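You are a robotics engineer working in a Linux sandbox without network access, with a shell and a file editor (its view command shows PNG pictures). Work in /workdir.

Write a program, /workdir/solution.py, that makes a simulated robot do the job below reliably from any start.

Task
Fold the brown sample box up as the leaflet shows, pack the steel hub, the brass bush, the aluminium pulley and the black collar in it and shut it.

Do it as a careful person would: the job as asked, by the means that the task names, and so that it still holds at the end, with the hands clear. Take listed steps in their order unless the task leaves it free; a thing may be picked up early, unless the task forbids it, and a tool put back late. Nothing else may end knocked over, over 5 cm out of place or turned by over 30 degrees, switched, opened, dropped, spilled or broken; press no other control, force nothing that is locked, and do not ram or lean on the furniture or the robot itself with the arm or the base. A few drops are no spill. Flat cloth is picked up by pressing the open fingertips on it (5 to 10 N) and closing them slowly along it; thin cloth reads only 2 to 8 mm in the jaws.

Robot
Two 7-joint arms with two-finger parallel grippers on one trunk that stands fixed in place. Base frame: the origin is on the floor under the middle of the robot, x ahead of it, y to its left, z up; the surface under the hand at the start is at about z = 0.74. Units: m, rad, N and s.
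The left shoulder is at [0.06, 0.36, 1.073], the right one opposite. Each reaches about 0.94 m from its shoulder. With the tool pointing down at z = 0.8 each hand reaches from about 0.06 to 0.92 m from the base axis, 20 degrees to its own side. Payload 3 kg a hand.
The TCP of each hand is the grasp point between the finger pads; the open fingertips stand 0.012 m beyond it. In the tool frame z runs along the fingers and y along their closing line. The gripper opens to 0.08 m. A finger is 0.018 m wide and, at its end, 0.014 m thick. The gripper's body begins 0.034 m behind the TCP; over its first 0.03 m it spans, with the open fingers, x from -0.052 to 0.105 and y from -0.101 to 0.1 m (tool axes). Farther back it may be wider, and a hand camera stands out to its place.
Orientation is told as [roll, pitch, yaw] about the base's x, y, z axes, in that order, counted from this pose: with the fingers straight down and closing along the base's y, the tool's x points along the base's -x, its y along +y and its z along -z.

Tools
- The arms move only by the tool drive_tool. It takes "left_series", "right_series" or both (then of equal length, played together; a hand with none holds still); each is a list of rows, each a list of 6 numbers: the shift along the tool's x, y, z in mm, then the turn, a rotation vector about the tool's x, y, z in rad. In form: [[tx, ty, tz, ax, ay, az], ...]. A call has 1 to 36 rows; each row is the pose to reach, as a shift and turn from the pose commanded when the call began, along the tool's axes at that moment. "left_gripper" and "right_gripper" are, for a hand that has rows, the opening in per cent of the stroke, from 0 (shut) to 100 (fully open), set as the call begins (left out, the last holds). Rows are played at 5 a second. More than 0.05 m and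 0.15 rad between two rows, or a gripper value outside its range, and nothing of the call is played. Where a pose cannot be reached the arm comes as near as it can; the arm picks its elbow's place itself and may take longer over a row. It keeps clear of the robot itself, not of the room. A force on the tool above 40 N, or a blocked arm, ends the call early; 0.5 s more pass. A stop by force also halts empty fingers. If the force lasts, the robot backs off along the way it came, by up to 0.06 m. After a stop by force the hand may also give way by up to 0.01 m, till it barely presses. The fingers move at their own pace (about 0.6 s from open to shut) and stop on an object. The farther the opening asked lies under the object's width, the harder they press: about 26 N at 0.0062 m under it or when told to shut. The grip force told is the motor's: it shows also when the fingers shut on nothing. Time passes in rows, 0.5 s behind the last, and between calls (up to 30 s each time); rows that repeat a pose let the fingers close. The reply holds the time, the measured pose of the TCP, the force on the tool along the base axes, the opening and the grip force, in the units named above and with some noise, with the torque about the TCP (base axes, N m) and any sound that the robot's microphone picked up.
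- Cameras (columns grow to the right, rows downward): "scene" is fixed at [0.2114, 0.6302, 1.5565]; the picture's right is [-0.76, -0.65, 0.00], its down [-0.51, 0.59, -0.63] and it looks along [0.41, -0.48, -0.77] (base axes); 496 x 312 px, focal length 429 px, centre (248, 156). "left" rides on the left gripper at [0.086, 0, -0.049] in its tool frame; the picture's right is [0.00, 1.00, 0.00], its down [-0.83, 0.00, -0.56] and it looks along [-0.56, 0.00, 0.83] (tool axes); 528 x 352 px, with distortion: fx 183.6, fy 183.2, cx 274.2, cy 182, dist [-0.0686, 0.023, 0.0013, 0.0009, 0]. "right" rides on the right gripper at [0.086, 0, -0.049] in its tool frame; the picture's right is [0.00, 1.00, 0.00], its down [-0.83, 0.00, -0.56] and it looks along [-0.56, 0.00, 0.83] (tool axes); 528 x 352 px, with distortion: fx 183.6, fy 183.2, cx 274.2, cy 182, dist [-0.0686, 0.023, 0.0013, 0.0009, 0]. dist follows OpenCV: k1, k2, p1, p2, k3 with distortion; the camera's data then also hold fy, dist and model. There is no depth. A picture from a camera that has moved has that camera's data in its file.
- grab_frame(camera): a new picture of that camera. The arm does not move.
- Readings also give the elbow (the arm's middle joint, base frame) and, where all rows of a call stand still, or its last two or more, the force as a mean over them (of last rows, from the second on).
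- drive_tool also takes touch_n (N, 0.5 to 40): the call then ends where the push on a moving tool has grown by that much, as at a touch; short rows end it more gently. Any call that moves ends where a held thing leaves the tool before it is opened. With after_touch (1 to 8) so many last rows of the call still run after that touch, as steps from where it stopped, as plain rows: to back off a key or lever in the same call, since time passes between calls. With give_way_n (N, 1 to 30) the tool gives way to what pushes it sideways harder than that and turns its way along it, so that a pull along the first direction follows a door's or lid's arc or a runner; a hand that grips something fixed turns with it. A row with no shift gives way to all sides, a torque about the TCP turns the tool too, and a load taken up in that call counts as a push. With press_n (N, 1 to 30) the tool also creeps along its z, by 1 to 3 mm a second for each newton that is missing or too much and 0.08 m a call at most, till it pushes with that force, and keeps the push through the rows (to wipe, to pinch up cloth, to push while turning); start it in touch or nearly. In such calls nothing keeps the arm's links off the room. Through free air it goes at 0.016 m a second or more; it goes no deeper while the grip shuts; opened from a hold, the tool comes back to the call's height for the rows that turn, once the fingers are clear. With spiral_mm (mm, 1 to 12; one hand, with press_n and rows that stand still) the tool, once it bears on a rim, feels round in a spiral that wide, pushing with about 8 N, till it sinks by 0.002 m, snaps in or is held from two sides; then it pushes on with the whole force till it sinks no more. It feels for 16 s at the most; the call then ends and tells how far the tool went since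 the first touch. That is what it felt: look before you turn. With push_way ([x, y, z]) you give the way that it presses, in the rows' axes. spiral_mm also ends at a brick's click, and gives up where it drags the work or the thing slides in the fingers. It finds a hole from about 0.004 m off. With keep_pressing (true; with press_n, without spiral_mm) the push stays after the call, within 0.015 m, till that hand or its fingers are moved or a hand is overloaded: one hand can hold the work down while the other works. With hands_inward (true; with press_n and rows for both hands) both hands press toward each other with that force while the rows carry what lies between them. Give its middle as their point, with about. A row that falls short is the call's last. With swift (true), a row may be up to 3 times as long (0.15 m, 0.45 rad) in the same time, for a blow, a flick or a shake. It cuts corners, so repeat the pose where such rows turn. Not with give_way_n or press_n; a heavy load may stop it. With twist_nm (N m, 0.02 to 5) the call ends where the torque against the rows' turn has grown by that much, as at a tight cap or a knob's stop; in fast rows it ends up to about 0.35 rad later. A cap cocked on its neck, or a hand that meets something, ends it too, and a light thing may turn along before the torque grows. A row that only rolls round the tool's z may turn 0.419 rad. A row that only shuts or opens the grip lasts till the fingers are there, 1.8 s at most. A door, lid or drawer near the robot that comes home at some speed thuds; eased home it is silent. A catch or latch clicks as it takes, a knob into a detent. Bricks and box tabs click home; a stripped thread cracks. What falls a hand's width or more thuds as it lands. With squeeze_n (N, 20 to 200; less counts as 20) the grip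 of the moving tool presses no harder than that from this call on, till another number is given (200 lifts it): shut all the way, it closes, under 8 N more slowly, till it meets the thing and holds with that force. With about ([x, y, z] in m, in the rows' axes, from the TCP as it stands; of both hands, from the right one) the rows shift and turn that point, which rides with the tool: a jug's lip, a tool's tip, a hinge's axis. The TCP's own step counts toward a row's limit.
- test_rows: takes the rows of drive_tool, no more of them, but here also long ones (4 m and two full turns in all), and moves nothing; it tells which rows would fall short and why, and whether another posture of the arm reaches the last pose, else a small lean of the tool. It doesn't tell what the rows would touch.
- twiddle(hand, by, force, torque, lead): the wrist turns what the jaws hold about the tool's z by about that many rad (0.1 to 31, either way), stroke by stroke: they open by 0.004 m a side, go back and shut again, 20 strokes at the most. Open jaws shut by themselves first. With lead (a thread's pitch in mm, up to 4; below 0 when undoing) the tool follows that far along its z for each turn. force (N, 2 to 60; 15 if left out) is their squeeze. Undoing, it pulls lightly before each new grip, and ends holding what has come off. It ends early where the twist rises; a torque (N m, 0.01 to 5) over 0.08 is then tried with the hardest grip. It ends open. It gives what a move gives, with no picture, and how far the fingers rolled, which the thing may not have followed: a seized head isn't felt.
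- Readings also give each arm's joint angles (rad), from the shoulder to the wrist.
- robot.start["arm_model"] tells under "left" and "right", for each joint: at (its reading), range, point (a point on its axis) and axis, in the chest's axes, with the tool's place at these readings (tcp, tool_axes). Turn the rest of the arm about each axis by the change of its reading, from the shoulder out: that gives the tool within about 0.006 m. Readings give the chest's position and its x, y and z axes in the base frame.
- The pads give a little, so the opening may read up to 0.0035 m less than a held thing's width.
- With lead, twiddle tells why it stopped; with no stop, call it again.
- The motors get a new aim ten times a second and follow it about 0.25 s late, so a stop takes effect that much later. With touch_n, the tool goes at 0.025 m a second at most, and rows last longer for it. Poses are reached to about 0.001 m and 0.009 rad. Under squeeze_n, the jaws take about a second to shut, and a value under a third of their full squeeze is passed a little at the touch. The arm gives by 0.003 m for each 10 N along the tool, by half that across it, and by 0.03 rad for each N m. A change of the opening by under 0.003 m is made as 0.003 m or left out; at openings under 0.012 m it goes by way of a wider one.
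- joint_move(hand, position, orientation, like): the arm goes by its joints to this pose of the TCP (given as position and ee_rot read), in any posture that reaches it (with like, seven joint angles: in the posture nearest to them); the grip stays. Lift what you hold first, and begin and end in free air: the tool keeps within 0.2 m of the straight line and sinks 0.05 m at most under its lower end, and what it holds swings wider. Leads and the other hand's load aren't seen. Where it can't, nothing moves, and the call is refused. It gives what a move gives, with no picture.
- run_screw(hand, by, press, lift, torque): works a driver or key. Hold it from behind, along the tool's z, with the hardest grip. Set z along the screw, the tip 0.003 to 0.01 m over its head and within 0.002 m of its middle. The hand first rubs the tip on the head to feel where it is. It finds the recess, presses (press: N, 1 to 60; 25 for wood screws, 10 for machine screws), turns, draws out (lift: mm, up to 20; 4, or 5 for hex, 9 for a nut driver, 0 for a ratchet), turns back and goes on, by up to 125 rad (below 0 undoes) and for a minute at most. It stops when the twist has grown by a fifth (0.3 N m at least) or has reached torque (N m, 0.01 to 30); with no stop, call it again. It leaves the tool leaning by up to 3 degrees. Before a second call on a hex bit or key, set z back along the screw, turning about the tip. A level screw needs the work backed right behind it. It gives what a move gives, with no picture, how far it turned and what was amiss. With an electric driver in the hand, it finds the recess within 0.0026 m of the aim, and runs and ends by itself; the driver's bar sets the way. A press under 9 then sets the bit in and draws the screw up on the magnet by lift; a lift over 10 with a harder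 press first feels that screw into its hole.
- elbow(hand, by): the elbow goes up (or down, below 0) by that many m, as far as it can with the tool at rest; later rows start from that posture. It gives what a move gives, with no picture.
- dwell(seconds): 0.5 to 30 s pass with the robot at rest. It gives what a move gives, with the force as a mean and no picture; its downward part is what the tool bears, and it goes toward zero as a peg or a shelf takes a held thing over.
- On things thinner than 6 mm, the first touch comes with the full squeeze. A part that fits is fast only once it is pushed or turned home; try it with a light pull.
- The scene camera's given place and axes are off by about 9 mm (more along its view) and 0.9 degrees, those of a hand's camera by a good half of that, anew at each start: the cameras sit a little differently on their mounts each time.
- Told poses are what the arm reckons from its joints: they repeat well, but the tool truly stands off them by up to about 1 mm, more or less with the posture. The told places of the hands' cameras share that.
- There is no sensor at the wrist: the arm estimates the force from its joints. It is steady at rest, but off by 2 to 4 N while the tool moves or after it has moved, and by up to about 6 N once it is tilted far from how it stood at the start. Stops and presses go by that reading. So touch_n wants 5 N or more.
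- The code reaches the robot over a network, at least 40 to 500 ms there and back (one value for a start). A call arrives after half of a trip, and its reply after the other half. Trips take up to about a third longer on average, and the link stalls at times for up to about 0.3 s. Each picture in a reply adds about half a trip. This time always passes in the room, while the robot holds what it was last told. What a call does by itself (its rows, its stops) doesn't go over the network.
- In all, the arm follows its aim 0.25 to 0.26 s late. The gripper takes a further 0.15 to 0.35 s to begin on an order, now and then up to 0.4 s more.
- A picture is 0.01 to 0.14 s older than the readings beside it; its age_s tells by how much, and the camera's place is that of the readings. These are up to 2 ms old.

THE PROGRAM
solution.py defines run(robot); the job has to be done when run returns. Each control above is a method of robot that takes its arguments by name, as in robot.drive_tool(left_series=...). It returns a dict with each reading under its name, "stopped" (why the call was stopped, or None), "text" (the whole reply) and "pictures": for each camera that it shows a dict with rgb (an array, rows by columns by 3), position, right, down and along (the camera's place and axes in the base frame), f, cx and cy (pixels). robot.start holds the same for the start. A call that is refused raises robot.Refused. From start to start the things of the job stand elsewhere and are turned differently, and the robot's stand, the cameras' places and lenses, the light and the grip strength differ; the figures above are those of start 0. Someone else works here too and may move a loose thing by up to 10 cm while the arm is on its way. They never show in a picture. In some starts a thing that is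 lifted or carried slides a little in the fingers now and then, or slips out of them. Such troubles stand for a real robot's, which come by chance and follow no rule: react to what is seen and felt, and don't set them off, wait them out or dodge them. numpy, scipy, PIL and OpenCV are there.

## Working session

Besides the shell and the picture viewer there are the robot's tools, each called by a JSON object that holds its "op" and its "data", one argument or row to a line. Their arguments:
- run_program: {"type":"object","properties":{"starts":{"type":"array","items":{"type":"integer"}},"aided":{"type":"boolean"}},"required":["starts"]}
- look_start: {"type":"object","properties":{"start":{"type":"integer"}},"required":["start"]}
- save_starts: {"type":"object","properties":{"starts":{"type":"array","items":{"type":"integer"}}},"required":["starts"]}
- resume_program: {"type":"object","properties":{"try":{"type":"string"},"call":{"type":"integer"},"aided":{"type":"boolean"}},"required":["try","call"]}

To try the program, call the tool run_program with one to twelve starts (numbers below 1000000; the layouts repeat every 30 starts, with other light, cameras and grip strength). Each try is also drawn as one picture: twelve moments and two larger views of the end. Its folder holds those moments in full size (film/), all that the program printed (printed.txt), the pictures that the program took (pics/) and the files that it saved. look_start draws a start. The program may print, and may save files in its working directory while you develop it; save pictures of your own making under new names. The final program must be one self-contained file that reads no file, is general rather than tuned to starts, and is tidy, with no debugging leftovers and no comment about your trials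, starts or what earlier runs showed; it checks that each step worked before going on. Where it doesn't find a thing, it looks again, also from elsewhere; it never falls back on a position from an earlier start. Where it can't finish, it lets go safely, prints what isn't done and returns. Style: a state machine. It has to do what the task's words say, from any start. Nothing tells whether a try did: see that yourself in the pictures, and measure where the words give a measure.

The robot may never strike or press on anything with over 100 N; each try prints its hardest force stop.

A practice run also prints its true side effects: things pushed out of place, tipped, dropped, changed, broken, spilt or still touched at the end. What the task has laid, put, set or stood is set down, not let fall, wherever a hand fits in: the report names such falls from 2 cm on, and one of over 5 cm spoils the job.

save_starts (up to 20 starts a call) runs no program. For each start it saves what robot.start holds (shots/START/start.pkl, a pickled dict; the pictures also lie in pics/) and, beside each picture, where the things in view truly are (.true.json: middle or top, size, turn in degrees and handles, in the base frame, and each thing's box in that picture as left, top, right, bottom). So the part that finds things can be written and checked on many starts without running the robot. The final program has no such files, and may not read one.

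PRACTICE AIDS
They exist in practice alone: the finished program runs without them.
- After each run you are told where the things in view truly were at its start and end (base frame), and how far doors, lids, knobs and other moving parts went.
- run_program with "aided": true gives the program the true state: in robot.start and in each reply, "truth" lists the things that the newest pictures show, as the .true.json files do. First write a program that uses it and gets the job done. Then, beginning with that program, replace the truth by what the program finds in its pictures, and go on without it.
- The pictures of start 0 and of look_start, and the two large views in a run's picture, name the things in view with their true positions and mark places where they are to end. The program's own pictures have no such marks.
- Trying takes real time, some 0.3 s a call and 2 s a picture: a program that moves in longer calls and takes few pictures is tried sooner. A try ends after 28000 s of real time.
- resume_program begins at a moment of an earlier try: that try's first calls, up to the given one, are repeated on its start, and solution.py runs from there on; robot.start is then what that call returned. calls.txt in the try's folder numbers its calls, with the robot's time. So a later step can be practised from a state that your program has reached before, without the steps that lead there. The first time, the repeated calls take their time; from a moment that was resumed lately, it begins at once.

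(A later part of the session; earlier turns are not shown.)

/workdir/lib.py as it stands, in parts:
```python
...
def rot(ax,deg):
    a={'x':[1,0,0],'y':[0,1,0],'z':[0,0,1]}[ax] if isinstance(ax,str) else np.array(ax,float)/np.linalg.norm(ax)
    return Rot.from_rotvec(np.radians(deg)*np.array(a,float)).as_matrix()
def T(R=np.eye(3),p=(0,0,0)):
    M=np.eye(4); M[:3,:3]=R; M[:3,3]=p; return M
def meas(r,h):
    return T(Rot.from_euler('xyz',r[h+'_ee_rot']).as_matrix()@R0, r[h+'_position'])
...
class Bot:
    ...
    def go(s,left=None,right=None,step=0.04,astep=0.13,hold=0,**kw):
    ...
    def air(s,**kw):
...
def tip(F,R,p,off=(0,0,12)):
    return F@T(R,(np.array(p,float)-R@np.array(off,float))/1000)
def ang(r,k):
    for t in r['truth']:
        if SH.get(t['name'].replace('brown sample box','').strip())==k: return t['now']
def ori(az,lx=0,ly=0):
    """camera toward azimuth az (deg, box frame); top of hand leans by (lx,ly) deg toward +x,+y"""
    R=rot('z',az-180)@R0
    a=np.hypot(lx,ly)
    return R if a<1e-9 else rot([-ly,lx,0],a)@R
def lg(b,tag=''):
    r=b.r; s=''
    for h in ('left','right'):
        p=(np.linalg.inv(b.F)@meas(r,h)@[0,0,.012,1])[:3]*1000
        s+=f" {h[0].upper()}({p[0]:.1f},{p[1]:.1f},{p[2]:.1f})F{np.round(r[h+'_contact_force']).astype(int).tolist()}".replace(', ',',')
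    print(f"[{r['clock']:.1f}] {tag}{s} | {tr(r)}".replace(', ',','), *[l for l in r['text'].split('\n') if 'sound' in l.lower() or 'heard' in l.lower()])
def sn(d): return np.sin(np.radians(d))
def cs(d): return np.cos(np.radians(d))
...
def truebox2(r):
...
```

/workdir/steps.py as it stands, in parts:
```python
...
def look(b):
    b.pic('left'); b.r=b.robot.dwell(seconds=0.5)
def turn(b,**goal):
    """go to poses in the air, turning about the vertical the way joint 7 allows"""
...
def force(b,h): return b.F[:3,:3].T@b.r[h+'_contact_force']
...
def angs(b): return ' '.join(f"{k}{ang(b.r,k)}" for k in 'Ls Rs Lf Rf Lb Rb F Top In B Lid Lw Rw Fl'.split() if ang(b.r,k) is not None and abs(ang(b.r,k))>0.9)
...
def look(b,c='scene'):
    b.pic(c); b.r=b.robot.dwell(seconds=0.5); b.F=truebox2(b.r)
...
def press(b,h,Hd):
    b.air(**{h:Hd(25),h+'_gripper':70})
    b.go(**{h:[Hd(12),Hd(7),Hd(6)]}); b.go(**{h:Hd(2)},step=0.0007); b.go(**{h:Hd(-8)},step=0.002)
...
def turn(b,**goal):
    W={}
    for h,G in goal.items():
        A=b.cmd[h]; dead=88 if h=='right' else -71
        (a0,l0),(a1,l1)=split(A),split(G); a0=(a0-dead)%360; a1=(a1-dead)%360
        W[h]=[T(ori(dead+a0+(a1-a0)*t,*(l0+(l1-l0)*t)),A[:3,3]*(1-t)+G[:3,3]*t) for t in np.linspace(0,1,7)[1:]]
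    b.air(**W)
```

```bash
cd /workdir
cat >> steps.py <<'EOF'
def RC(E,x,z,lam=20): return tip(E,ori(0,lam),[x,0,z],(-9,0,12))
def rampfold(b,w,h,E,hinge,Hd,k,top=55,wait=2):
    def inner(t,r=28): return RC(E,hinge+r*cs(t)+1.5*sn(t),1.5+r*sn(t)-1.5*cs(t))
    def edge(t,z): return RC(E,hinge+38.8*cs(t)+1.5*sn(t)-(38.8*sn(t)-z)*0.364-1,z)
    turn(b,**{h:Hd(100),w:RC(E,hinge+60,100)})
    b.air(**{w:RC(E,hinge+50,30),w+'_gripper':0,h:Hd(60),h+'_gripper':70})
    b.go(**{w:[RC(E,hinge+46,9),RC(E,hinge+33,9)]},step=0.004); lg(b,'under')
    b.go(**{h:Hd(7)},step=0.004); b.go(**{h:Hd(2)},step=0.0007); b.go(**{h:Hd(-8)},step=0.002); lg(b,'down'); print(ang(b.r,k))
    b.go(**{w:[edge(30,11),edge(42,16),edge(55,21)]},step=0.002); lg(b,'55'); print(ang(b.r,k))
    if top>60:
        b.go(**{w:[inner(t) for t in np.linspace(75,140,10)]},step=0.003); print(140,ang(b.r,k),force(b,w).round())
        for t in range(150,top+1,10):
            b.go(**{w:[inner(t)]},step=0.002); print(t,ang(b.r,k),force(b,w).round())
            if abs(force(b,w)[2])>16: break
    b.r=b.robot.dwell(seconds=wait)
    if top>60: b.go(**{w:[inner(t) for t in np.linspace(140,80,6)]},step=0.01)
    b.go(**{w:[RC(E,hinge+45,30),RC(E,hinge+50,100)]},step=0.01)
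    b.go(**{h:[Hd(5),Hd(100)]},step=0.02); lg(b,'rest'); print(ang(b.r,k))
def wings2(b,ss=(-1,1)):
    for s in ss:
        F=b.F=truebox2(b.r); w,h=('left','right') if s<0 else ('right','left'); k='Lw' if s<0 else 'Rw'
        def Hd(z): return tip(F,ori(s*90,0,s*12),[-s*30,212,z],(9,0,12))
        rampfold(b,w,h,F@T(rot('z',0 if s>0 else 180))@T(p=[0,s*.2095,0]),82.2,Hd,k)
def flap2(b,top=170):
    F=b.F=truebox2(b.r)
    def Hd(z): return tip(F,ori(-90),[0,175,z])
    rampfold(b,'left','right',F@T(rot('z',90)),267.7,Hd,'Fl',top,10)
EOF
cat > solution.py <<'EOF'
import sys; sys.path.insert(0,'/workdir')
from steps import *
def run(robot):
    b=Bot(robot); look(b)
    wings2(b)
    look(b); print(angs(b))
EOF
```

```text
(no output)
```

{"op": "resume_program", "data": {
  "try": "055_start13",
  "call": 205,
  "aided": true
}}

```text
start 13: the program ran to its end; ended at 514 s after 9 calls; force stops 0; side effects: sample box lid is still touched; picture: runs/059_start13/film.png
truly, at the start (base frame, m): brown sample box middle [0.508, 0.151, 0.741], turned 0.0 degrees; steel hub middle [0.575, -0.122, 0.75], turned 137.0 degrees; brown sample box inside top [0.508, 0.153, 0.743], turned 0.0 degrees; brass bush middle [0.431, -0.043, 0.75], turned -177.0 degrees; aluminium pulley middle [0.55, -0.251, 0.75], turned -21.0 degrees; black collar middle [0.46, -0.185, 0.748], turned 71.0 degrees; brown sample box back wall middle [0.508, 0.252, 0.741], turned to -0.0 degrees (shut 90.0, open 0.0); brown sample box right back ear middle [0.618, 0.252, 0.741], turned to 0.0 degrees (shut 90.0, open 0.0); brown sample box right side middle [0.619, 0.152, 0.741], turned to 0.0 degrees (shut 90.0, open 0.0); brown sample box lid middle [0.508,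 0.348, 0.741], turned to 0.0 degrees (shut 90.0, open 0.0); brown sample box right lid wing middle [0.608, 0.351, 0.741], turned to 0.0 degrees (shut 90.0, open 0.0); brown sample box left back ear middle [0.398, 0.251, 0.741], turned to 0.0 degrees (shut 90.0, open 0.0); brown sample box left side middle [0.398, 0.151, 0.741], turned to 0.0 degrees (shut 90.0, open 0.0); brown sample box left lid wing middle [0.407, 0.35, 0.741], turned to 0.0 degrees (shut 90.0, open 0.0); brown sample box front wall middle [0.509, 0.051, 0.741], turned to -0.0 degrees (shut 90.0, open 0.0); brown sample box right front ear middle [0.619, 0.049, 0.741], turned to -0.0 degrees (shut 90.0, open 0.0)
truly, at the end (base frame, m): brown sample box middle [0.421, -0.125, 0.752], turned -36.0 degrees; brown sample box lid middle [0.535, 0.034, 0.741], turned to -0.0 degrees (shut 90.0, open 0.0); brown sample box left lid wing middle [0.455, 0.095, 0.742], turned to 0.8 degrees (shut 90.0, open 0.0); brown sample box lid flap middle [0.588, 0.108, 0.742], turned to 1.4 degrees (shut 90.0, open 0.0); brown sample box right lid wing middle [0.618, -0.022, 0.741], turned to 0.1 degrees (shut 90.0, open 0.0); brown sample box back wall middle [0.479, -0.044, 0.741], turned to 8.0 degrees (shut 90.0, open 0.0); brown sample box right back ear middle [0.516, -0.096, 0.766], turned to 82.8 degrees (shut 90.0, open 0.0); brown sample box left back ear middle [0.418, -0.026, 0.766], turned to 83.9 degrees (shut 90.0, open 0.0); brown sample box right side middle [0.494, -0.173, 0.776], turned to 88.9 degrees (shut 90.0, open 0.0); brown sample box inner wall middle [0.383, -0.179, 0.787], turned to 101.6 degrees (shut 90.0, open 0.0); brown sample box wall top middle [0.383, -0.179, 0.811], turned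 to 77.3 degrees (shut 90.0, open 0.0); leaflet middle [0.846, 0.263, 0.873], turned -79.0 degrees
truly, parts that move: brown sample box back wall turns from 90 (shut) to 0 (open) degrees: -0 at the start, -0 to 11.4 on the way, 8 at the end; brown sample box right back ear turns from 90 (shut) to 0 (open) degrees: 0 at the start, 0 to 82.9 on the way, 82.8 at the end; brown sample box right side turns from 90 (shut) to 0 (open) degrees: 0 at the start, 0 to 88.9 on the way, 88.9 at the end; brown sample box lid turns from 90 (shut) to 0 (open) degrees: 0 at the start, -2 to 0 on the way, -0 at the end; brown sample box right lid wing turns from 90 (shut) to 0 (open) degrees: 0 at the start, 0 to 0.1 on the way, 0.1 at the end; brown sample box left back ear turns from 90 (shut) to 0 (open) degrees: 0 at the start, 0 to 83.9 on the way, 83.9 at the end; brown sample box left side turns from 90 (shut) to 0 (open) degrees: 0 at the start, 0 to 88.9 on the way, 88.9 at the end; brown sample box left lid wing turns from 90 (shut) to 0 (open) degrees: 0 at the start, 0 to 0.8 on the way, 0.8 at the end
[505.4] under L(-124.0,209.5,5.1)F[1,0,-1] R(29.7,219.8,61.5)F[0,2,2] | box[0.418,-0.122,0.741] y-35.0 t0 Lid=-0.5 Fl=1.4 B=11.4 Lb=83.9 Rb=82.9 Ls=88.9 Rs=88.9 In=101.6 Top=77.3
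[512.8] down L(-124.3,209.4,5.4)F[1,0,0] R(29.9,220.1,4.1)F[-8,-2,27] | box[0.421,-0.125,0.752] y-36.0 t8 Lw=0.8 Fl=1.4 B=8.0 Rb=82.8 Lb=83.9 Ls=88.9 Rs=88.9 In=101.6 Top=77.3
0.8
SHORT 8 left 0.0157 0.004 1 [0.312, 0.525, 0.312, 2.665, 0.356, -0.403, -0.408]
```

```bash
cd /workdir
cat > solution.py <<'EOF'
import sys; sys.path.insert(0,'/workdir')
from steps import *
def run(robot):
    b=Bot(robot); look(b)
    for s in (-1,1):
        F=b.F=truebox2(b.r); w,h=('left','right') if s<0 else ('right','left'); k='Lw' if s<0 else 'Rw'
        def Hd(z): return tip(F,ori(s*90,0,s*15),[-s*25,212,z],(9,0,12))
        EE=lambda: truebox2(b.r)@T(rot('z',0 if s>0 else 180))@T(p=[0,s*.207,0]); E=EE()
        turn(b,**{h:Hd(100),w:tip(E,ori(0),[150,0,100])})
        b.air(**{w:tip(E,ori(0),[135,0,20]),w+'_gripper':40})
        press(b,h,Hd)
        for m,g,N,lean,up in [(s,3,12,2,5),(s,5,12,2,5),(-s,5,12,2,5),(s,5,12,0,5),(s,5,9,-1,5),(s,5,16,1,5)]:
            E=EE(); span=52
            def W(e1,z1,e2,z2):
                if m<0: e1,z1,e2,z2=e2,z2,e1,z1
                R=rot('z',np.degrees((e2-e1)/span))@rot('x',np.degrees((z1-z2)/span))@ori(0,-lean)
                return tip(E,R,[(e1+e2)/2,0,(z1+z2)/2],(-9,0,12))
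            def fing(y): return (np.linalg.inv(E)@meas(b.r,w)@[-.009,y*m*span/2000,.012,1])[:3]*1000
            def n(): return E[:3,0]@b.r[w+'_contact_force']
            def st():
                p,q=fing(-1),fing(1)
                return f"{p[0]:.1f},{p[2]:.1f}/{q[0]:.1f},{q[2]:.1f} N{n():.0f} {ang(b.r,k)}|"
            b.go(**{w:[W(105,15,105,15),W(105,6,105,6)]},step=0.005); b.go(**{w:W(105,3,105,3)},step=0.0007); b.go(**{w:W(105,8,105,8)})
            z0=-0.5
            b.go(**{w:[W(125,8,125+g,8),W(125,3,125+g,4)]},step=0.01); b.go(**{w:W(125,z0,125+g,z0+1)},step=0.0006)
            o=f'm{m} g{g} N{N} l{lean}: '
            e=117; b.go(**{w:W(e,z0,e+g,z0+1)},step=0.0006)
            for i in range(4):
                if n()>N-1: break
                e-=min(3,(N-n())/1.2); b.go(**{w:W(e,z0,e+g,z0+1)},step=0.0006)
            o+=st()
            for c in range(3):
                b.go(**{w:W(e,z0+up,e+g,z0)},step=0.0006); o+=st() if c==0 else f'{ang(b.r,k)} '
                b.go(**{w:[W(e,z0+up,e,z0),W(e+g,z0+up,e,z0)]},step=0.0007); o+=f'{ang(b.r,k)}|'
                m=-m
                b.go(**{w:W(e,z0,e+g,z0+up)}); e-=0.5*c
            print(o+st())
            b.go(**{w:W(136,15,136,15)},step=0.005)
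        b.go(**{w:W(150,70,150,70)}); b.go(**{h:[Hd(5),Hd(70)]})
EOF
```

```text
(no output)
```

{"op": "resume_program", "data": {
  "try": "052_start13",
  "call": 187,
  "aided": true
}}

```text
start 13: the program ran to its end; ended at 836 s after 222 calls; force stops 0; side effects: none; picture: runs/060_start13/film.png
truly, at the start (base frame, m): brown sample box middle [0.508, 0.151, 0.741], turned 0.0 degrees; steel hub middle [0.575, -0.122, 0.75], turned 137.0 degrees; brown sample box inside top [0.508, 0.153, 0.743], turned 0.0 degrees; brass bush middle [0.431, -0.043, 0.75], turned -177.0 degrees; aluminium pulley middle [0.55, -0.251, 0.75], turned -21.0 degrees; black collar middle [0.46, -0.185, 0.748], turned 71.0 degrees; brown sample box back wall middle [0.508, 0.252, 0.741], turned to -0.0 degrees (shut 90.0, open 0.0); brown sample box right back ear middle [0.618, 0.252, 0.741], turned to 0.0 degrees (shut 90.0, open 0.0); brown sample box right side middle [0.619, 0.152, 0.741], turned to 0.0 degrees (shut 90.0, open 0.0); brown sample box lid middle [0.508, 0.348, 0.741], turned to 0.0 degrees (shut 90.0, open 0.0); brown sample box right lid wing middle [0.608, 0.351, 0.741], turned to 0.0 degrees (shut 90.0, open 0.0); brown sample box left back ear middle [0.398, 0.251, 0.741], turned to 0.0 degrees (shut 90.0, open 0.0); brown sample box left side middle [0.398, 0.151, 0.741], turned to 0.0 degrees (shut 90.0, open 0.0); brown sample box left lid wing middle [0.407, 0.35, 0.741], turned to 0.0 degrees (shut 90.0, open 0.0); brown sample box front wall middle [0.509, 0.051, 0.741], turned to -0.0 degrees (shut 90.0, open 0.0); brown sample box right front ear middle [0.619, 0.049, 0.741], turned to -0.0 degrees (shut 90.0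, open 0.0)
truly, at the end (base frame, m): brown sample box middle [0.42, -0.121, 0.742], turned -35.0 degrees; steel hub middle [0.699, -0.329, 0.75], turned -134.0 degrees; brown sample box inside top [0.421, -0.12, 0.743], turned -35.0 degrees; aluminium pulley middle [0.55, -0.251, 0.75], turned -21.0 degrees; brown sample box lid middle [0.532, 0.04, 0.741], turned to 0.0 degrees (shut 90.0, open 0.0); brown sample box right lid wing middle [0.616, -0.015, 0.745], turned to 11.8 degrees (shut 90.0, open 0.0); brown sample box left lid wing middle [0.452, 0.1, 0.744], turned to 7.6 degrees (shut 90.0, open 0.0); brown sample box lid flap middle [0.584, 0.114, 0.742], turned to 0.1 degrees (shut 90.0, open 0.0); brown sample box back wall middle [0.477, -0.039, 0.742], turned to -0.0 degrees (shut 90.0, open 0.0); brown sample box left back ear middle [0.414, -0.024, 0.766], turned to 83.8 degrees (shut 90.0, open 0.0); brown sample box right back ear middle [0.513, -0.093, 0.766], turned to 82.8 degrees (shut 90.0, open 0.0); brown sample box left side middle [0.348, -0.071, 0.766], turned to 88.7 degrees (shut 90.0, open 0.0); brown sample box right side middle [0.491, -0.171, 0.766], turned to 88.7 degrees (shut 90.0, open 0.0); brown sample box wall top middle [0.377, -0.181, 0.79], turned to 79.5 degrees (shut 90.0, open 0.0); brown sample box inner wall middle [0.38, -0.178, 0.767], turned to 99.5 degrees (shut 90.0, open 0.0); brown sample box front wall middle [0.376, -0.184, 0.766], turned to 89.5 degrees (shut 90.0, open 0.0)
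truly, parts that move: brown sample box back wall turns from 90 (shut) to 0 (open) degrees: -0 at the start, -0.1 to -0 on the way, -0 at the end; brown sample box right back ear turns from 90 (shut) to 0 (open) degrees: 0 at the start, 0 to 82.9 on the way, 82.8 at the end; brown sample box right side turns from 90 (shut) to 0 (open) degrees: 0 at the start, 0 to 88.9 on the way, 88.7 at the end; brown sample box lid turns from 90 (shut) to 0 (open) degrees: 0 at the start, 0 to 0 on the way, 0 at the end; brown sample box right lid wing turns from 90 (shut) to 0 (open) degrees: 0 at the start, 0 to 29.5 on the way, 11.8 at the end; brown sample box left back ear turns from 90 (shut) to 0 (open) degrees: 0 at the start, 0 to 83.9 on the way, 83.8 at the end; brown sample box left side turns from 90 (shut) to 0 (open) degrees: 0 at the start, 0 to 88.9 on the way, 88.7 at the end; brown sample box left lid wing turns from 90 (shut) to 0 (open) degrees: 0 at the start, 0 to 22.4 on the way, 7.6 at the end
resync {'left': array([0.031, 0.198]), 'right': array([0.033, 0.176])}
m-1 g3 N12 l2: 118.7,0.2/121.4,1.2 N12 0.0|118.2,4.8/121.0,0.4 N14 4.8|1.0|0.8 0.7|4.3 1.2|117.7,0.3/119.9,5.3 N12 1.2|
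m-1 g5 N12 l2: 122.0,-0.0/126.4,0.9 N16 1.2|120.9,4.3/125.5,0.1 N17 7.7|0.7|7.2 0.3|6.9 0.7|120.2,0.3/124.4,5.4 N16 0.7|
m1 g5 N12 l2: 122.2,-0.0/126.7,0.6 N14 1.0|121.6,5.0/126.1,0.5 N12 8.0|0.2|7.3 1.3|7.1 0.3|121.5,0.3/125.7,5.4 N13 0.3|
m-1 g5 N12 l0: 122.3,0.0/126.8,0.9 N13 0.9|121.7,4.8/126.5,0.3 N12 7.9|4.6|11.8 11.2|17.5 14.5|120.9,0.2/125.3,4.9 N14 14.5|
m-1 g5 N9 l-1: 122.4,0.2/126.8,1.2 N13 4.0|121.6,4.9/126.4,0.4 N10 11.3|11.1|18.2 17.1|22.4 19.3|120.6,0.5/124.8,5.1 N8 19.3|
m-1 g5 N16 l1: 120.7,0.2/125.0,1.1 N18 7.5|119.6,4.9/124.3,0.3 N14 11.9|11.9|18.1 14.4|21.1 15.6|118.8,0.4/122.6,5.3 N15 15.6|
SHORT 116 right 0.0178 0.049 29 [-0.04, 0.963, 0.642, 1.641, -0.738, 0.785, -1.592]
SHORT 117 right 0.0177 0.05 28 [-0.038, 0.97, 0.639, 1.635, -0.74, 0.784, -1.593]
m1 g3 N12 l2: 122.0,2.0/124.3,2.9 N13 1.6|121.5,6.8/123.9,1.8 N14 8.0|5.1|10.6 4.6|10.1 5.4|121.7,1.3/124.2,6.7 N13 5.4|
m1 g5 N12 l2: 122.2,1.4/126.7,2.3 N12 0.4|121.6,6.4/126.1,1.3 N12 8.3|4.7|9.9 4.5|10.4 4.6|121.8,1.4/126.2,6.4 N13 4.6|
SHORT 150 right 0.0155 0.035 24 [-0.016, 0.956, 0.614, 1.641, -0.731, 0.777, -1.59]
SHORT 151 right 0.0168 0.042 25 [-0.019, 0.962, 0.616, 1.639, -0.73, 0.771, -1.595]
SHORT 152 right 0.0147 0.035 22 [-0.016, 0.956, 0.613, 1.642, -0.731, 0.773, -1.587]
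m-1 g5 N12 l2: 121.6,1.3/126.3,2.5 N12 0.7|121.1,6.1/125.7,1.5 N10 7.8|5.3|10.7 10.6|17.1 11.4|121.3,1.5/125.3,6.6 N11 11.4|
m1 g5 N12 l0: 121.6,0.9/126.0,1.7 N12 4.2|120.8,6.4/125.2,1.5 N13 11.0|11.0|17.8 18.0|25.4 24.1|119.6,1.5/123.9,6.6 N10 24.1|
m1 g5 N9 l-1: 120.6,1.5/124.9,2.5 N10 10.5|119.3,6.5/123.9,1.6 N7 18.5|18.7|25.8 24.1|29.5 26.4|119.1,1.5/123.4,6.8 N6 26.4|
SHORT 201 right 0.0152 0.038 24 [-0.026, 0.963, 0.625, 1.637, -0.714, 0.782, -1.609]
SHORT 202 right 0.0163 0.046 26 [-0.03, 0.969, 0.628, 1.635, -0.712, 0.777, -1.614]
SHORT 212 right 0.0099 0.014 14 [-0.026, 0.944, 0.581, 1.705, -0.794, 0.628, -1.461]
m1 g5 N16 l1: 120.3,3.5/124.6,4.1 N17 14.5|119.3,7.6/123.3,2.7 N14 20.8|21.4|26.8 22.3|26.6 22.6|117.9,1.8/122.7,7.0 N14 22.6|
```

```bash
cd /workdir
cat >> steps.py <<'EOF'
def lift(b,w,E,hinge,L,k,grip=100,N=11,up=5,top=48,lean=-0.5,g=5,cyc=2):
    span=grip*0.8+20; m=1
    def W(e1,z1,e2,z2):
        if m<0: e1,z1,e2,z2=e2,z2,e1,z1
        R=rot('z',np.degrees((e2-e1)/span))@rot('x',np.degrees((z1-z2)/span))@ori(0,-lean)
        return tip(E,R,[(e1+e2)/2,0,(z1+z2)/2],(-9,0,12))
    def n(): return E[:3,0]@b.r[w+'_contact_force']
    def st(): return f"N{n():.0f} {ang(b.r,k)} | "
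    e0=hinge+L; e=e0+4; z0=-0.5
    b.air(**{w:W(e,20,e+g,20),w+'_gripper':grip})
    b.go(**{w:[W(e,8,e+g,8),W(e,4,e+g,4.5)]},step=0.005)
    b.go(**{w:W(e,z0,e+g,z0+1)},step=0.0006)
    e-=8; b.go(**{w:W(e,z0,e+g,z0+1)},step=0.0006)
    for i in range(4):
        if n()>N-1: break
        e-=min(3,(N-n())/1.2); b.go(**{w:W(e,z0,e+g,z0+1)},step=0.0006)
    o=st()
    for c in range(cyc):
        b.go(**{w:[W(e,z0+up,e+g,z0),W(e,z0+up,e,z0),W(e+g,z0+up,e,z0)]},step=0.0007); m=-m; o+=st()
    t0=11
    def arc(t):
        x=e+L*(cs(t)-cs(t0/2))+1.5*sn(t); z=L*(sn(t)-sn(t0)); return W(x,z0+z,x+g,z0+z+up)
    for a,c in ((t0,30),(30,top)):
        b.go(**{w:[arc(t) for t in np.linspace(a,c,9)]},step=0.0015); o+=st()
    print(k,o)
    b.go(**{w:[W(e0+8,25,e0+8,25),W(e0+30,70,e0+30,70)]},step=0.01)
def wings1(b):
    for s in (-1,1):
        F=b.F=truebox2(b.r); w,h=('left','right') if s<0 else ('right','left'); k='Lw' if s<0 else 'Rw'
        def Hd(z): return tip(F,ori(s*90,0,s*15),[-s*42,212,z],(9,0,12))
        EE=lambda: truebox2(b.r)@T(rot('z',0 if s>0 else 180))@T(p=[0,s*.207,0])
        turn(b,**{h:Hd(100),w:tip(EE(),ori(0),[160,0,100])})
        press(b,h,Hd)
        lift(b,w,EE(),82.2,38.8,k,grip=40)
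        b.go(**{h:[Hd(5),Hd(70)]}); lg(b,'rest')
def wings(b,top=160,wait=10):
    F=b.F=truebox2(b.r)
    def P(e,z,lean):
        return dict(left=tip(F,ori(180,lean),[-e,207,z],(-9,0,12)),right=tip(F,ori(0,-lean),[e,207,z],(-9,0,12)))
    def PP(l):
        ps=[P(*a) for a in l]; return {h:[p[h] for p in ps] for h in ('left','right')}
    turn(b,**P(140,80,0)); b.air(**P(128,30,0),left_gripper=40,right_gripper=40)
    def arc(t,sq): return (82.2+38.8*cs(t)+1.5*sn(t)-sq, max(3,38.8*sn(t)-10),0)
    def over(t,r=28): return (82.2+r*cs(t)+1.5*sn(t)-2,1.5+r*sn(t)-1.5*cs(t)-max(0,t-90)/30,-min(20,max(0,(t-90)/2)))
    b.go(**PP([(128,3,0),arc(18,-3)]),step=0.005)
    b.go(**PP([arc(18,3)]+[arc(t,4) for t in np.linspace(21,60,5)]),step=0.001); print(angs(b))
    b.go(**PP([over(t) for t in range(90,131,10)]),step=0.002); lg(b,'over')
    for t in range(140,top+1,10):
        b.go(**PP([over(t)]),step=0.002); print(t,ang(b.r,'Lw'),ang(b.r,'Rw'),force(b,'left').round(),force(b,'right').round())
    b.r=b.robot.dwell(seconds=wait)
    b.go(**PP([over(t) for t in range(top,89,-10)]+[(110,32,0),(120,80,0)]),step=0.005); print('rest',angs(b))
def flap(b,top=170,wait=10):
    F=b.F=truebox2(b.r); E=F@T(rot('z',90)); w='left'
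    def Hd(z): return tip(F,ori(-90),[0,170,z])
    turn(b,right=Hd(100),left=tip(E,ori(0),[340,0,100]))
    press(b,'right',Hd)
    lift(b,w,E,267.7,38.8,'Fl',grip=70)
    def over(t,r=28): return RC(E,267.7+r*cs(t)+1.5*sn(t)-2,1.5+r*sn(t)-1.5*cs(t)-max(0,t-90)/30,min(20,max(0,(t-90)/2)))
    def arc(t,sq): return RC(E,267.7+38.8*cs(t)+1.5*sn(t)-sq, max(3,38.8*sn(t)-10),0)
    b.air(left=RC(E,315,20,0)); b.go(left=[RC(E,315,3,0),arc(18,-3)],step=0.005)
    b.go(left=[arc(18,3)]+[arc(t,4) for t in np.linspace(21,60,5)],step=0.001); print(angs(b))
    b.go(left=[over(t) for t in range(90,131,10)],step=0.002); lg(b,'over')
    for t in range(140,top+1,10):
        b.go(left=[over(t)],step=0.002); print(t,ang(b.r,'Fl'),force(b,'left').round())
    b.r=b.robot.dwell(seconds=wait)
    b.go(left=[over(t) for t in range(top,89,-10)]+[RC(E,300,32,0),RC(E,310,90,0)],step=0.005)
    b.go(right=[Hd(5),Hd(90)]); lg(b,'rest')
EOF
cat > solution.py <<'EOF'
import sys; sys.path.insert(0,'/workdir')
from steps import *
def run(robot):
    b=Bot(robot); look(b)
    wings1(b); wings(b,160); look(b); flap(b,170); look(b); print(angs(b))
EOF
```

```text
(no output)
```

{"op": "resume_program", "data": {
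  "try": "052_start13",
  "call": 187,
  "aided": true
}}

```text
start 13: the program ran to its end; ended at 652 s after 74 calls; force stops 0; side effects: none; picture: runs/061_start13/film.png
truly, at the start (base frame, m): brown sample box middle [0.508, 0.151, 0.741], turned 0.0 degrees; steel hub middle [0.575, -0.122, 0.75], turned 137.0 degrees; brown sample box inside top [0.508, 0.153, 0.743], turned 0.0 degrees; brass bush middle [0.431, -0.043, 0.75], turned -177.0 degrees; aluminium pulley middle [0.55, -0.251, 0.75], turned -21.0 degrees; black collar middle [0.46, -0.185, 0.748], turned 71.0 degrees; brown sample box back wall middle [0.508, 0.252, 0.741], turned to -0.0 degrees (shut 90.0, open 0.0); brown sample box right back ear middle [0.618, 0.252, 0.741], turned to 0.0 degrees (shut 90.0, open 0.0); brown sample box right side middle [0.619, 0.152, 0.741], turned to 0.0 degrees (shut 90.0, open 0.0); brown sample box lid middle [0.508, 0.348, 0.741], turned to 0.0 degrees (shut 90.0, open 0.0); brown sample box right lid wing middle [0.608, 0.351, 0.741], turned to 0.0 degrees (shut 90.0, open 0.0); brown sample box left back ear middle [0.398, 0.251, 0.741], turned to 0.0 degrees (shut 90.0, open 0.0); brown sample box left side middle [0.398, 0.151, 0.741], turned to 0.0 degrees (shut 90.0, open 0.0); brown sample box left lid wing middle [0.407, 0.35, 0.741], turned to 0.0 degrees (shut 90.0, open 0.0); brown sample box front wall middle [0.509, 0.051, 0.741], turned to -0.0 degrees (shut 90.0, open 0.0); brown sample box right front ear middle [0.619, 0.049, 0.741], turned to -0.0 degrees (shut 90.0, open 0.0)
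truly, at the end (base frame, m): brown sample box middle [0.414, -0.123, 0.742], turned -32.0 degrees; steel hub middle [0.699, -0.329, 0.75], turned -134.0 degrees; brown sample box inside top [0.415, -0.121, 0.743], turned -32.0 degrees; aluminium pulley middle [0.55, -0.251, 0.75], turned -21.0 degrees; black collar middle [0.399, -0.329, 0.748], turned 161.0 degrees; brown sample box lid flap middle [0.554, 0.101, 0.761], turned to 101.3 degrees (shut 90.0, open 0.0); brown sample box lid middle [0.518, 0.044, 0.742], turned to 0.0 degrees (shut 90.0, open 0.0); brown sample box back wall middle [0.467, -0.037, 0.742], turned to -0.0 degrees (shut 90.0, open 0.0); brown sample box left back ear middle [0.403, -0.026, 0.766], turned to 83.9 degrees (shut 90.0, open 0.0); brown sample box right back ear middle [0.506, -0.089, 0.766], turned to 82.8 degrees (shut 90.0, open 0.0); brown sample box right lid wing middle [0.604, -0.006, 0.748], turned to 19.1 degrees (shut 90.0, open 0.0); brown sample box left lid wing middle [0.434, 0.1, 0.742], turned to 0.7 degrees (shut 90.0, open 0.0); brown sample box left side middle [0.34, -0.077, 0.766], turned to 88.8 degrees (shut 90.0, open 0.0); brown sample box right side middle [0.488, -0.169, 0.766], turned to 88.8 degrees (shut 90.0, open 0.0); brown sample box wall top middle [0.375, -0.185, 0.79], turned to 79.6 degrees (shut 90.0, open 0.0); brown sample box inner wall middle [0.377, -0.182, 0.767], turned to 99.4 degrees (shut 90.0, open 0.0)
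truly, parts that move: brown sample box back wall turns from 90 (shut) to 0 (open) degrees: -0 at the start, -0 to -0 on the way, -0 at the end; brown sample box right back ear turns from 90 (shut) to 0 (open) degrees: 0 at the start, 0 to 82.9 on the way, 82.8 at the end; brown sample box right side turns from 90 (shut) to 0 (open) degrees: 0 at the start, 0 to 88.9 on the way, 88.8 at the end; brown sample box lid turns from 90 (shut) to 0 (open) degrees: 0 at the start, 0 to 0 on the way, 0 at the end; brown sample box right lid wing turns from 90 (shut) to 0 (open) degrees: 0 at the start, 0 to 49.3 on the way, 19.1 at the end; brown sample box left back ear turns from 90 (shut) to 0 (open) degrees: 0 at the start, 0 to 83.9 on the way, 83.9 at the end; brown sample box left side turns from 90 (shut) to 0 (open) degrees: 0 at the start, 0 to 88.9 on the way, 88.8 at the end; brown sample box left lid wing turns from 90 (shut) to 0 (open) degrees: 0 at the start, 0 to 0.7 on the way, 0.7 at the end
resync {'left': array([0.023, 0.138]), 'right': array([0.017, 0.085])}
Lw N12 -0.0 | N10 0.3 | N7 0.1 | N-2 0.0 | N-1 0.0 | 
[496.1] rest L(-160.2,207.3,69.4)F[2,-2,-1] R(41.7,220.6,72.8)F[-1,3,-1] | box[0.421,-0.123,0.741] y-34.0 t0 Rb=82.8 Lb=83.9 Ls=88.9 Rs=88.9 In=99.4
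Rw N13 0.4 | N11 5.3 | N10 11.0 | N13 29.4 | N10 49.3 | 
[533.3] rest L(-42.2,202.7,71.5)F[0,-1,-2] R(160.1,208.3,70.0)F[-2,1,1] | box[0.421,-0.122,0.742] y-35.0 t0 Rw=21.6 Lb=83.9 Rb=82.8 Ls=88.9 Rs=88.9 In=99.4
Ls88.9 Rs88.9 Rf89.6 Lb83.9 Rb82.8 Rw21.6
[554.5] over L(-72.2,206.5,19.3)F[2,-2,1] R(71.9,208.2,20.1)F[-1,1,1] | box[0.414,-0.123,0.742] y-32.0 t0 Rw=21.6 Lw=0.7 Rb=82.8 Lb=83.9 Rs=88.9 Ls=88.9 Rf=89.6
140 0.7 21.6 [2. 0. 1.] [-1.  1.  1.]
150 0.7 21.6 [ 1. -0.  2.] [-1.  0. -0.]
160 0.7 19.1 [ 0. -0.  0.] [-0. -0.  3.]
rest Ls88.8 Rs88.8 Rf89.6 Lb83.9 Rb82.8 Rw19.1
Fl N13 0.0 | N10 5.1 | N12 11.2 | N13 29.4 | N11 49.9 | 
Ls88.8 Rs88.8 Lb83.9 Rb82.8 Top79.6 In99.4 Rw19.1 Fl67.0
[625.9] over L(-0.1,256.2,19.9)F[4,1,1] R(0.4,171.1,3.6)F[-6,-6,28] | box[0.414,-0.122,0.742] y-32.0 t0 Fl=136.4 Rw=19.1 Lw=0.7 Rb=82.8 Lb=83.9 Ls=88.8 Rs=88.8 In=99.4 Top=79.6
140 145.5 [1. 3. 3.]
150 151.2 [1. 6. 6.]
160 158.8 [-0.  8.  9.]
170 167.2 [-1.  9. 15.]
[650.4] rest L(0.7,318.1,89.2)F[2,-2,-1] R(0.2,169.9,89.9)F[-1,2,0] | box[0.414,-0.123,0.742] y-32.0 t0 Fl=101.3 Rb=82.8 Lb=83.9 Rw=19.1 Lw=0.7 Ls=88.8 Rs=88.8 Top=79.6 In=99.4
Ls88.8 Rs88.8 Lb83.9 Rb82.8 Top79.6 In99.4 Rw19.1 Fl101.3
```

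```bash
cd /workdir && cat > solution.py <<'EOF'
import sys; sys.path.insert(0,'/workdir')
from steps import *
def run(robot):
    b=Bot(robot); look(b)
    for s in (-1,):
        F=b.F=truebox2(b.r); w,h=('left','right') if s<0 else ('right','left'); k='Lw' if s<0 else 'Rw'
        def Hd(z): return tip(F,ori(s*90,0,s*15),[-s*42,212,z],(9,0,12))
        EE=lambda: truebox2(b.r)@T(rot('z',0 if s>0 else 180))@T(p=[0,s*.207,0]); E=EE()
        turn(b,**{h:Hd(100),w:tip(E,ori(0),[150,0,100])})
        b.air(**{w:tip(E,ori(0),[135,0,20]),w+'_gripper':40})
        press(b,h,Hd); lg(b,'held')
        for m,g,N,lean,up,z0 in [(1,5,11,-0.5,5,-.5),(-1,5,11,-0.5,5,-.5),(1,5,11,-2,5,-.5),(1,5,11,-3.5,5,-.5),(1,5,8,-2,5,-.5),(1,5,15,-2,5,-.5),(1,5,11,-2,5,-1.5),(1,5,11,-5,5,-1.5)]:
            E=EE(); span=52
            def W(e1,z1,e2,z2):
                if m<0: e1,z1,e2,z2=e2,z2,e1,z1
                R=rot('z',np.degrees((e2-e1)/span))@rot('x',np.degrees((z1-z2)/span))@ori(0,-lean)
                return tip(E,R,[(e1+e2)/2,0,(z1+z2)/2],(-9,0,12))
            def fing(y): return (np.linalg.inv(E)@meas(b.r,w)@[-.009,y*m*span/2000,.012,1])[:3]*1000
            def n(): return E[:3,0]@b.r[w+'_contact_force']
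            def st():
                p,q=fing(-1),fing(1); l=np.degrees(E[:3,0]@meas(b.r,w)[:3,2])
                return f"{p[0]:.1f},{p[2]:.1f}/{q[0]:.1f},{q[2]:.1f} l{l:.1f} N{n():.0f} {ang(b.r,k)}|"
            b.go(**{w:[W(110,15,110,15),W(110,6,110,6)]},step=0.005); b.go(**{w:W(110,0,110,0)},step=0.0007,hold=5); b.go(**{w:W(110,8,110,8)})
            b.go(**{w:[W(125,8,125+g,8),W(125,3,125+g,4)]},step=0.01); b.go(**{w:W(125,z0,125+g,z0+1)},step=0.0006)
            o=f'm{m} N{N} l{lean}: '
            e=117; b.go(**{w:W(e,z0,e+g,z0+1)},step=0.0006)
            for i in range(4):
                if n()>N-1: break
                e-=min(3,(N-n())/1.2); b.go(**{w:W(e,z0,e+g,z0+1)},step=0.0006)
            o+=f'e{e:.1f} '+st()
            for c in range(2):
                b.go(**{w:W(e,z0+up,e+g,z0)},step=0.0006); o+=st() if c==0 else f'{ang(b.r,k)} '
                b.go(**{w:[W(e,z0+up,e,z0)]},step=0.0007); o+=f'{ang(b.r,k)} '
                b.go(**{w:[W(e+g,z0+up,e,z0)]},step=0.0007); o+=st() if c==0 else f'{ang(b.r,k)}|'
                m=-m
            print(o)
            b.go(**{w:W(136,15,136,15)},step=0.005)
        b.go(**{w:W(150,70,150,70)}); b.go(**{h:[Hd(5),Hd(70)]})
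EOF
```

```text
(no output)
```

{"op": "resume_program", "data": {
  "try": "052_start13",
  "call": 187,
  "aided": true
}}

```text
start 13: the program ran to its end; ended at 690 s after 125 calls; force stops 3, the hardest at 43 N; side effects: none; picture: runs/062_start13/film.png
truly, at the start (base frame, m): brown sample box middle [0.508, 0.151, 0.741], turned 0.0 degrees; steel hub middle [0.575, -0.122, 0.75], turned 137.0 degrees; brown sample box inside top [0.508, 0.153, 0.743], turned 0.0 degrees; brass bush middle [0.431, -0.043, 0.75], turned -177.0 degrees; aluminium pulley middle [0.55, -0.251, 0.75], turned -21.0 degrees; black collar middle [0.46, -0.185, 0.748], turned 71.0 degrees; brown sample box back wall middle [0.508, 0.252, 0.741], turned to -0.0 degrees (shut 90.0, open 0.0); brown sample box right back ear middle [0.618, 0.252, 0.741], turned to 0.0 degrees (shut 90.0, open 0.0); brown sample box right side middle [0.619, 0.152, 0.741], turned to 0.0 degrees (shut 90.0, open 0.0); brown sample box lid middle [0.508, 0.348, 0.741], turned to 0.0 degrees (shut 90.0, open 0.0); brown sample box right lid wing middle [0.608, 0.351, 0.741], turned to 0.0 degrees (shut 90.0, open 0.0); brown sample box left back ear middle [0.398, 0.251, 0.741], turned to 0.0 degrees (shut 90.0, open 0.0); brown sample box left side middle [0.398, 0.151, 0.741], turned to 0.0 degrees (shut 90.0, open 0.0); brown sample box left lid wing middle [0.407, 0.35, 0.741], turned to 0.0 degrees (shut 90.0, open 0.0); brown sample box front wall middle [0.509, 0.051, 0.741], turned to -0.0 degrees (shut 90.0, open 0.0); brown sample box right front ear middle [0.619, 0.049, 0.741], turned to -0.0 degrees (shut 90.0, open 0.0)
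truly, at the end (base frame, m): brown sample box middle [0.466, -0.155, 0.742], turned -42.0 degrees; steel hub middle [0.699, -0.329, 0.75], turned -134.0 degrees; brown sample box inside top [0.468, -0.154, 0.743], turned -42.0 degrees; aluminium pulley middle [0.55, -0.251, 0.75], turned -21.0 degrees; black collar middle [0.399, -0.329, 0.748], turned 161.0 degrees; brown sample box lid middle [0.598, -0.009, 0.741], turned to 0.0 degrees (shut 90.0, open 0.0); brown sample box left lid wing middle [0.525, 0.06, 0.742], turned to 0.1 degrees (shut 90.0, open 0.0); brown sample box lid flap middle [0.659, 0.058, 0.742], turned to 0.0 degrees (shut 90.0, open 0.0); brown sample box right lid wing middle [0.674, -0.074, 0.742], turned to 0.1 degrees (shut 90.0, open 0.0); brown sample box back wall middle [0.534, -0.08, 0.742], turned to -0.0 degrees (shut 90.0, open 0.0); brown sample box left back ear middle [0.473, -0.058, 0.766], turned to 83.8 degrees (shut 90.0, open 0.0); brown sample box right back ear middle [0.562, -0.139, 0.766], turned to 82.8 degrees (shut 90.0, open 0.0); brown sample box left side middle [0.402, -0.097, 0.766], turned to 88.8 degrees (shut 90.0, open 0.0); brown sample box right side middle [0.531, -0.214, 0.766], turned to 88.8 degrees (shut 90.0, open 0.0); brown sample box wall top middle [0.417, -0.21, 0.79], turned to 79.5 degrees (shut 90.0, open 0.0); brown sample box inner wall middle [0.42, -0.207, 0.767], turned to 99.5 degrees (shut 90.0, open 0.0)
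truly, parts that move: brown sample box back wall turns from 90 (shut) to 0 (open) degrees: -0 at the start, -0 to -0 on the way, -0 at the end; brown sample box right back ear turns from 90 (shut) to 0 (open) degrees: 0 at the start, 0 to 82.9 on the way, 82.8 at the end; brown sample box right side turns from 90 (shut) to 0 (open) degrees: 0 at the start, 0 to 88.9 on the way, 88.8 at the end; brown sample box lid turns from 90 (shut) to 0 (open) degrees: 0 at the start, 0 to 0 on the way, 0 at the end; brown sample box right lid wing turns from 90 (shut) to 0 (open) degrees: 0 at the start, 0 to 0.1 on the way, 0.1 at the end; brown sample box left back ear turns from 90 (shut) to 0 (open) degrees: 0 at the start, 0 to 83.9 on the way, 83.8 at the end; brown sample box left side turns from 90 (shut) to 0 (open) degrees: 0 at the start, 0 to 88.9 on the way, 88.8 at the end; brown sample box left lid wing turns from 90 (shut) to 0 (open) degrees: 0 at the start, 0 to 7.2 on the way, 0.1 at the end
resync {'left': array([0.021, 0.123]), 'right': array([0.017, 0.089])}
[470.8] held L(-135.3,206.1,20.2)F[1,-1,0] R(42.5,221.6,5.9)F[-8,-4,25] | box[0.418,-0.121,0.742] y-35.0 t0 Rb=82.9 Lb=83.9 Ls=88.9 Rs=88.9 In=99.4
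STOPPED stopped in row 4 (left hand): the force on the tool passed its limit at 40 N (the readings are from after the stop); the commanded pose is now the measured one
m1 N11 l-0.5: e116.1 120.1,0.0/124.4,0.8 l-0.0 N11 -0.0|116.6,5.6/121.4,0.6 l-0.8 N2 0.5|0.3 124.4,5.3/120.0,0.5 l0.3 N10 0.3|7.2 0.1 0.1|
m-1 N11 l-0.5: e105.0 105.4,0.2/110.2,0.8 l-0.6 N5 0.2|104.0,5.7/108.9,0.7 l-1.4 N0 1.1|1.1 110.2,5.6/105.7,0.6 l-0.2 N3 0.9|1.1 1.1 1.1|
m1 N11 l-2: e115.2 118.9,0.7/123.5,1.7 l-2.4 N13 0.0|116.9,5.3/121.1,1.1 l-3.3 N4 0.1|0.1 122.7,5.8/118.5,0.8 l-1.6 N11 0.1|0.1 0.1 0.1|
m1 N11 l-3.5: e117.0 121.9,1.2/126.2,2.2 l-4.1 N16 0.1|120.2,5.4/124.4,1.4 l-4.6 N12 0.1|0.1 126.5,5.9/122.2,1.2 l-3.2 N15 0.1|0.1 0.1 0.1|
m1 N8 l-2: e117.0 122.1,1.4/126.4,2.4 l-4.0 N20 0.1|121.7,5.1/125.4,1.2 l-3.5 N17 0.1|0.1 127.9,5.4/123.6,0.9 l-2.3 N23 0.1|0.1 0.1 0.1|
STOPPED stopped in row 9 (left hand): the force on the tool passed its limit at 43 N (the readings are from after the stop) (hand on the other arm); the commanded pose is now the measured one
m1 N15 l-2: e108.4 112.1,0.9/116.7,1.7 l-2.5 N15 0.1|112.5,4.7/116.7,0.7 l-2.2 N11 0.1|0.1 119.0,5.4/114.6,0.4 l-0.5 N16 0.1|0.1 0.1 0.1|
STOPPED stopped in row 11 (left hand): the force on the tool passed its limit at 40 N (the readings are from after the stop) (hand on the other arm); the commanded pose is now the measured one
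m1 N11 l-2: e114.0 117.8,0.6/122.4,1.2 l-1.7 N11 0.1|116.3,5.1/120.9,0.7 l-2.0 N9 0.1|0.1 122.4,5.9/118.0,0.6 l-0.7 N9 0.1|0.1 0.1 0.1|
m1 N11 l-5: e117.0 123.3,1.8/127.5,2.5 l-5.7 N24 0.1|122.5,6.3/126.5,2.1 l-6.0 N19 0.1|0.1 128.7,6.3/124.3,1.5 l-4.3 N24 0.1|0.1 0.1 0.1|
SHORT 124 right 0.0433 0.034 2 [0.094, 0.66, 0.475, 1.958, -0.38, 0.368, -0.148]
```

```bash
cd /workdir && cat > solution.py <<'EOF'
import sys; sys.path.insert(0,'/workdir')
from steps import *
def run(robot):
    b=Bot(robot); look(b)
    for s in (-1,):
        F=b.F=truebox2(b.r); w,h=('left','right') if s<0 else ('right','left'); k='Lw' if s<0 else 'Rw'
        def Hd(z): return tip(F,ori(s*90,0,s*15),[-s*35,212,z],(9,0,12))
        EE=lambda: truebox2(b.r)@T(rot('z',0 if s>0 else 180))@T(p=[0,s*.207,0]); E=EE()
        turn(b,**{h:Hd(100),w:tip(E,ori(0),[150,0,100])})
        b.air(**{w:tip(E,ori(0),[135,0,20]),w+'_gripper':40})
        press(b,h,Hd); lg(b,'held')
        for m,g,N,lean,z0 in [(1,5,11,0,-.5),(-1,5,11,0,-.5),(1,5,11,0,-2),(-1,5,11,0,-2),(1,5,11,2,-1),(-1,5,11,2,-1),(1,5,11,4,-1),(1,5,6,2,-1),(1,5,16,2,-1),(1,10,11,2,-1),(1,0,11,2,-1),(1,0,11,0,-1)]:
            span=52
            def W(e1,z1,e2,z2):
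                if m<0: e1,z1,e2,z2=e2,z2,e1,z1
                R=rot('z',np.degrees((e2-e1)/span))@rot('x',np.degrees((z1-z2)/span))@ori(0,-lean)
                return tip(E,R,[(e1+e2)/2,0,(z1+z2)/2],(-9,0,12))
            def fing(y): return (np.linalg.inv(E)@meas(b.r,w)@[-.009,y*m*span/2000,.012,1])[:3]*1000
            def n(): return E[:3,0]@b.r[w+'_contact_force']
            def st():
                p=fing(-1); l=np.degrees(E[:3,0]@meas(b.r,w)[:3,2])
                return f"{p[0]:.1f},{p[2]:.1f} l{l:.1f} N{n():.0f} {ang(b.r,k)}|"
            b.go(**{w:[W(126,8,126+g,8),W(126,3,126+g,4)]},step=0.005); b.go(**{w:W(126,z0,126+g,z0+1)},step=0.0005)
            o=f'm{m} g{g} N{N} l{lean} z{z0}: '
            e=120; b.go(**{w:W(e,z0,e+g,z0+1)},step=0.0005); 
            for i in range(5):
                if n()>N-1: break
                e-=min(2,(N-n())/1.5); b.go(**{w:W(e,z0,e+g,z0+1)},step=0.0005)
            o+=f'e{e:.1f} '+st()
            for z in (1.5,3,4.5,6,7.5):
                b.go(**{w:W(e,z,e+g,z+(1 if g else 0))},step=0.0005); o+=f'{fing(-1)[2]:.1f}:{ang(b.r,k)},N{n():.0f} '
                if z==4.5: b.r=robot.dwell(seconds=4); o+=f'({ang(b.r,k)}) '
            print(o,np.round(truebox2(b.r)[:2,3],3))
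            b.go(**{w:W(130,10,130,10)},step=0.003)
        b.go(**{w:W(150,70,150,70)}); b.go(**{h:[Hd(5),Hd(70)]})
EOF
```

```text
(no output)
```

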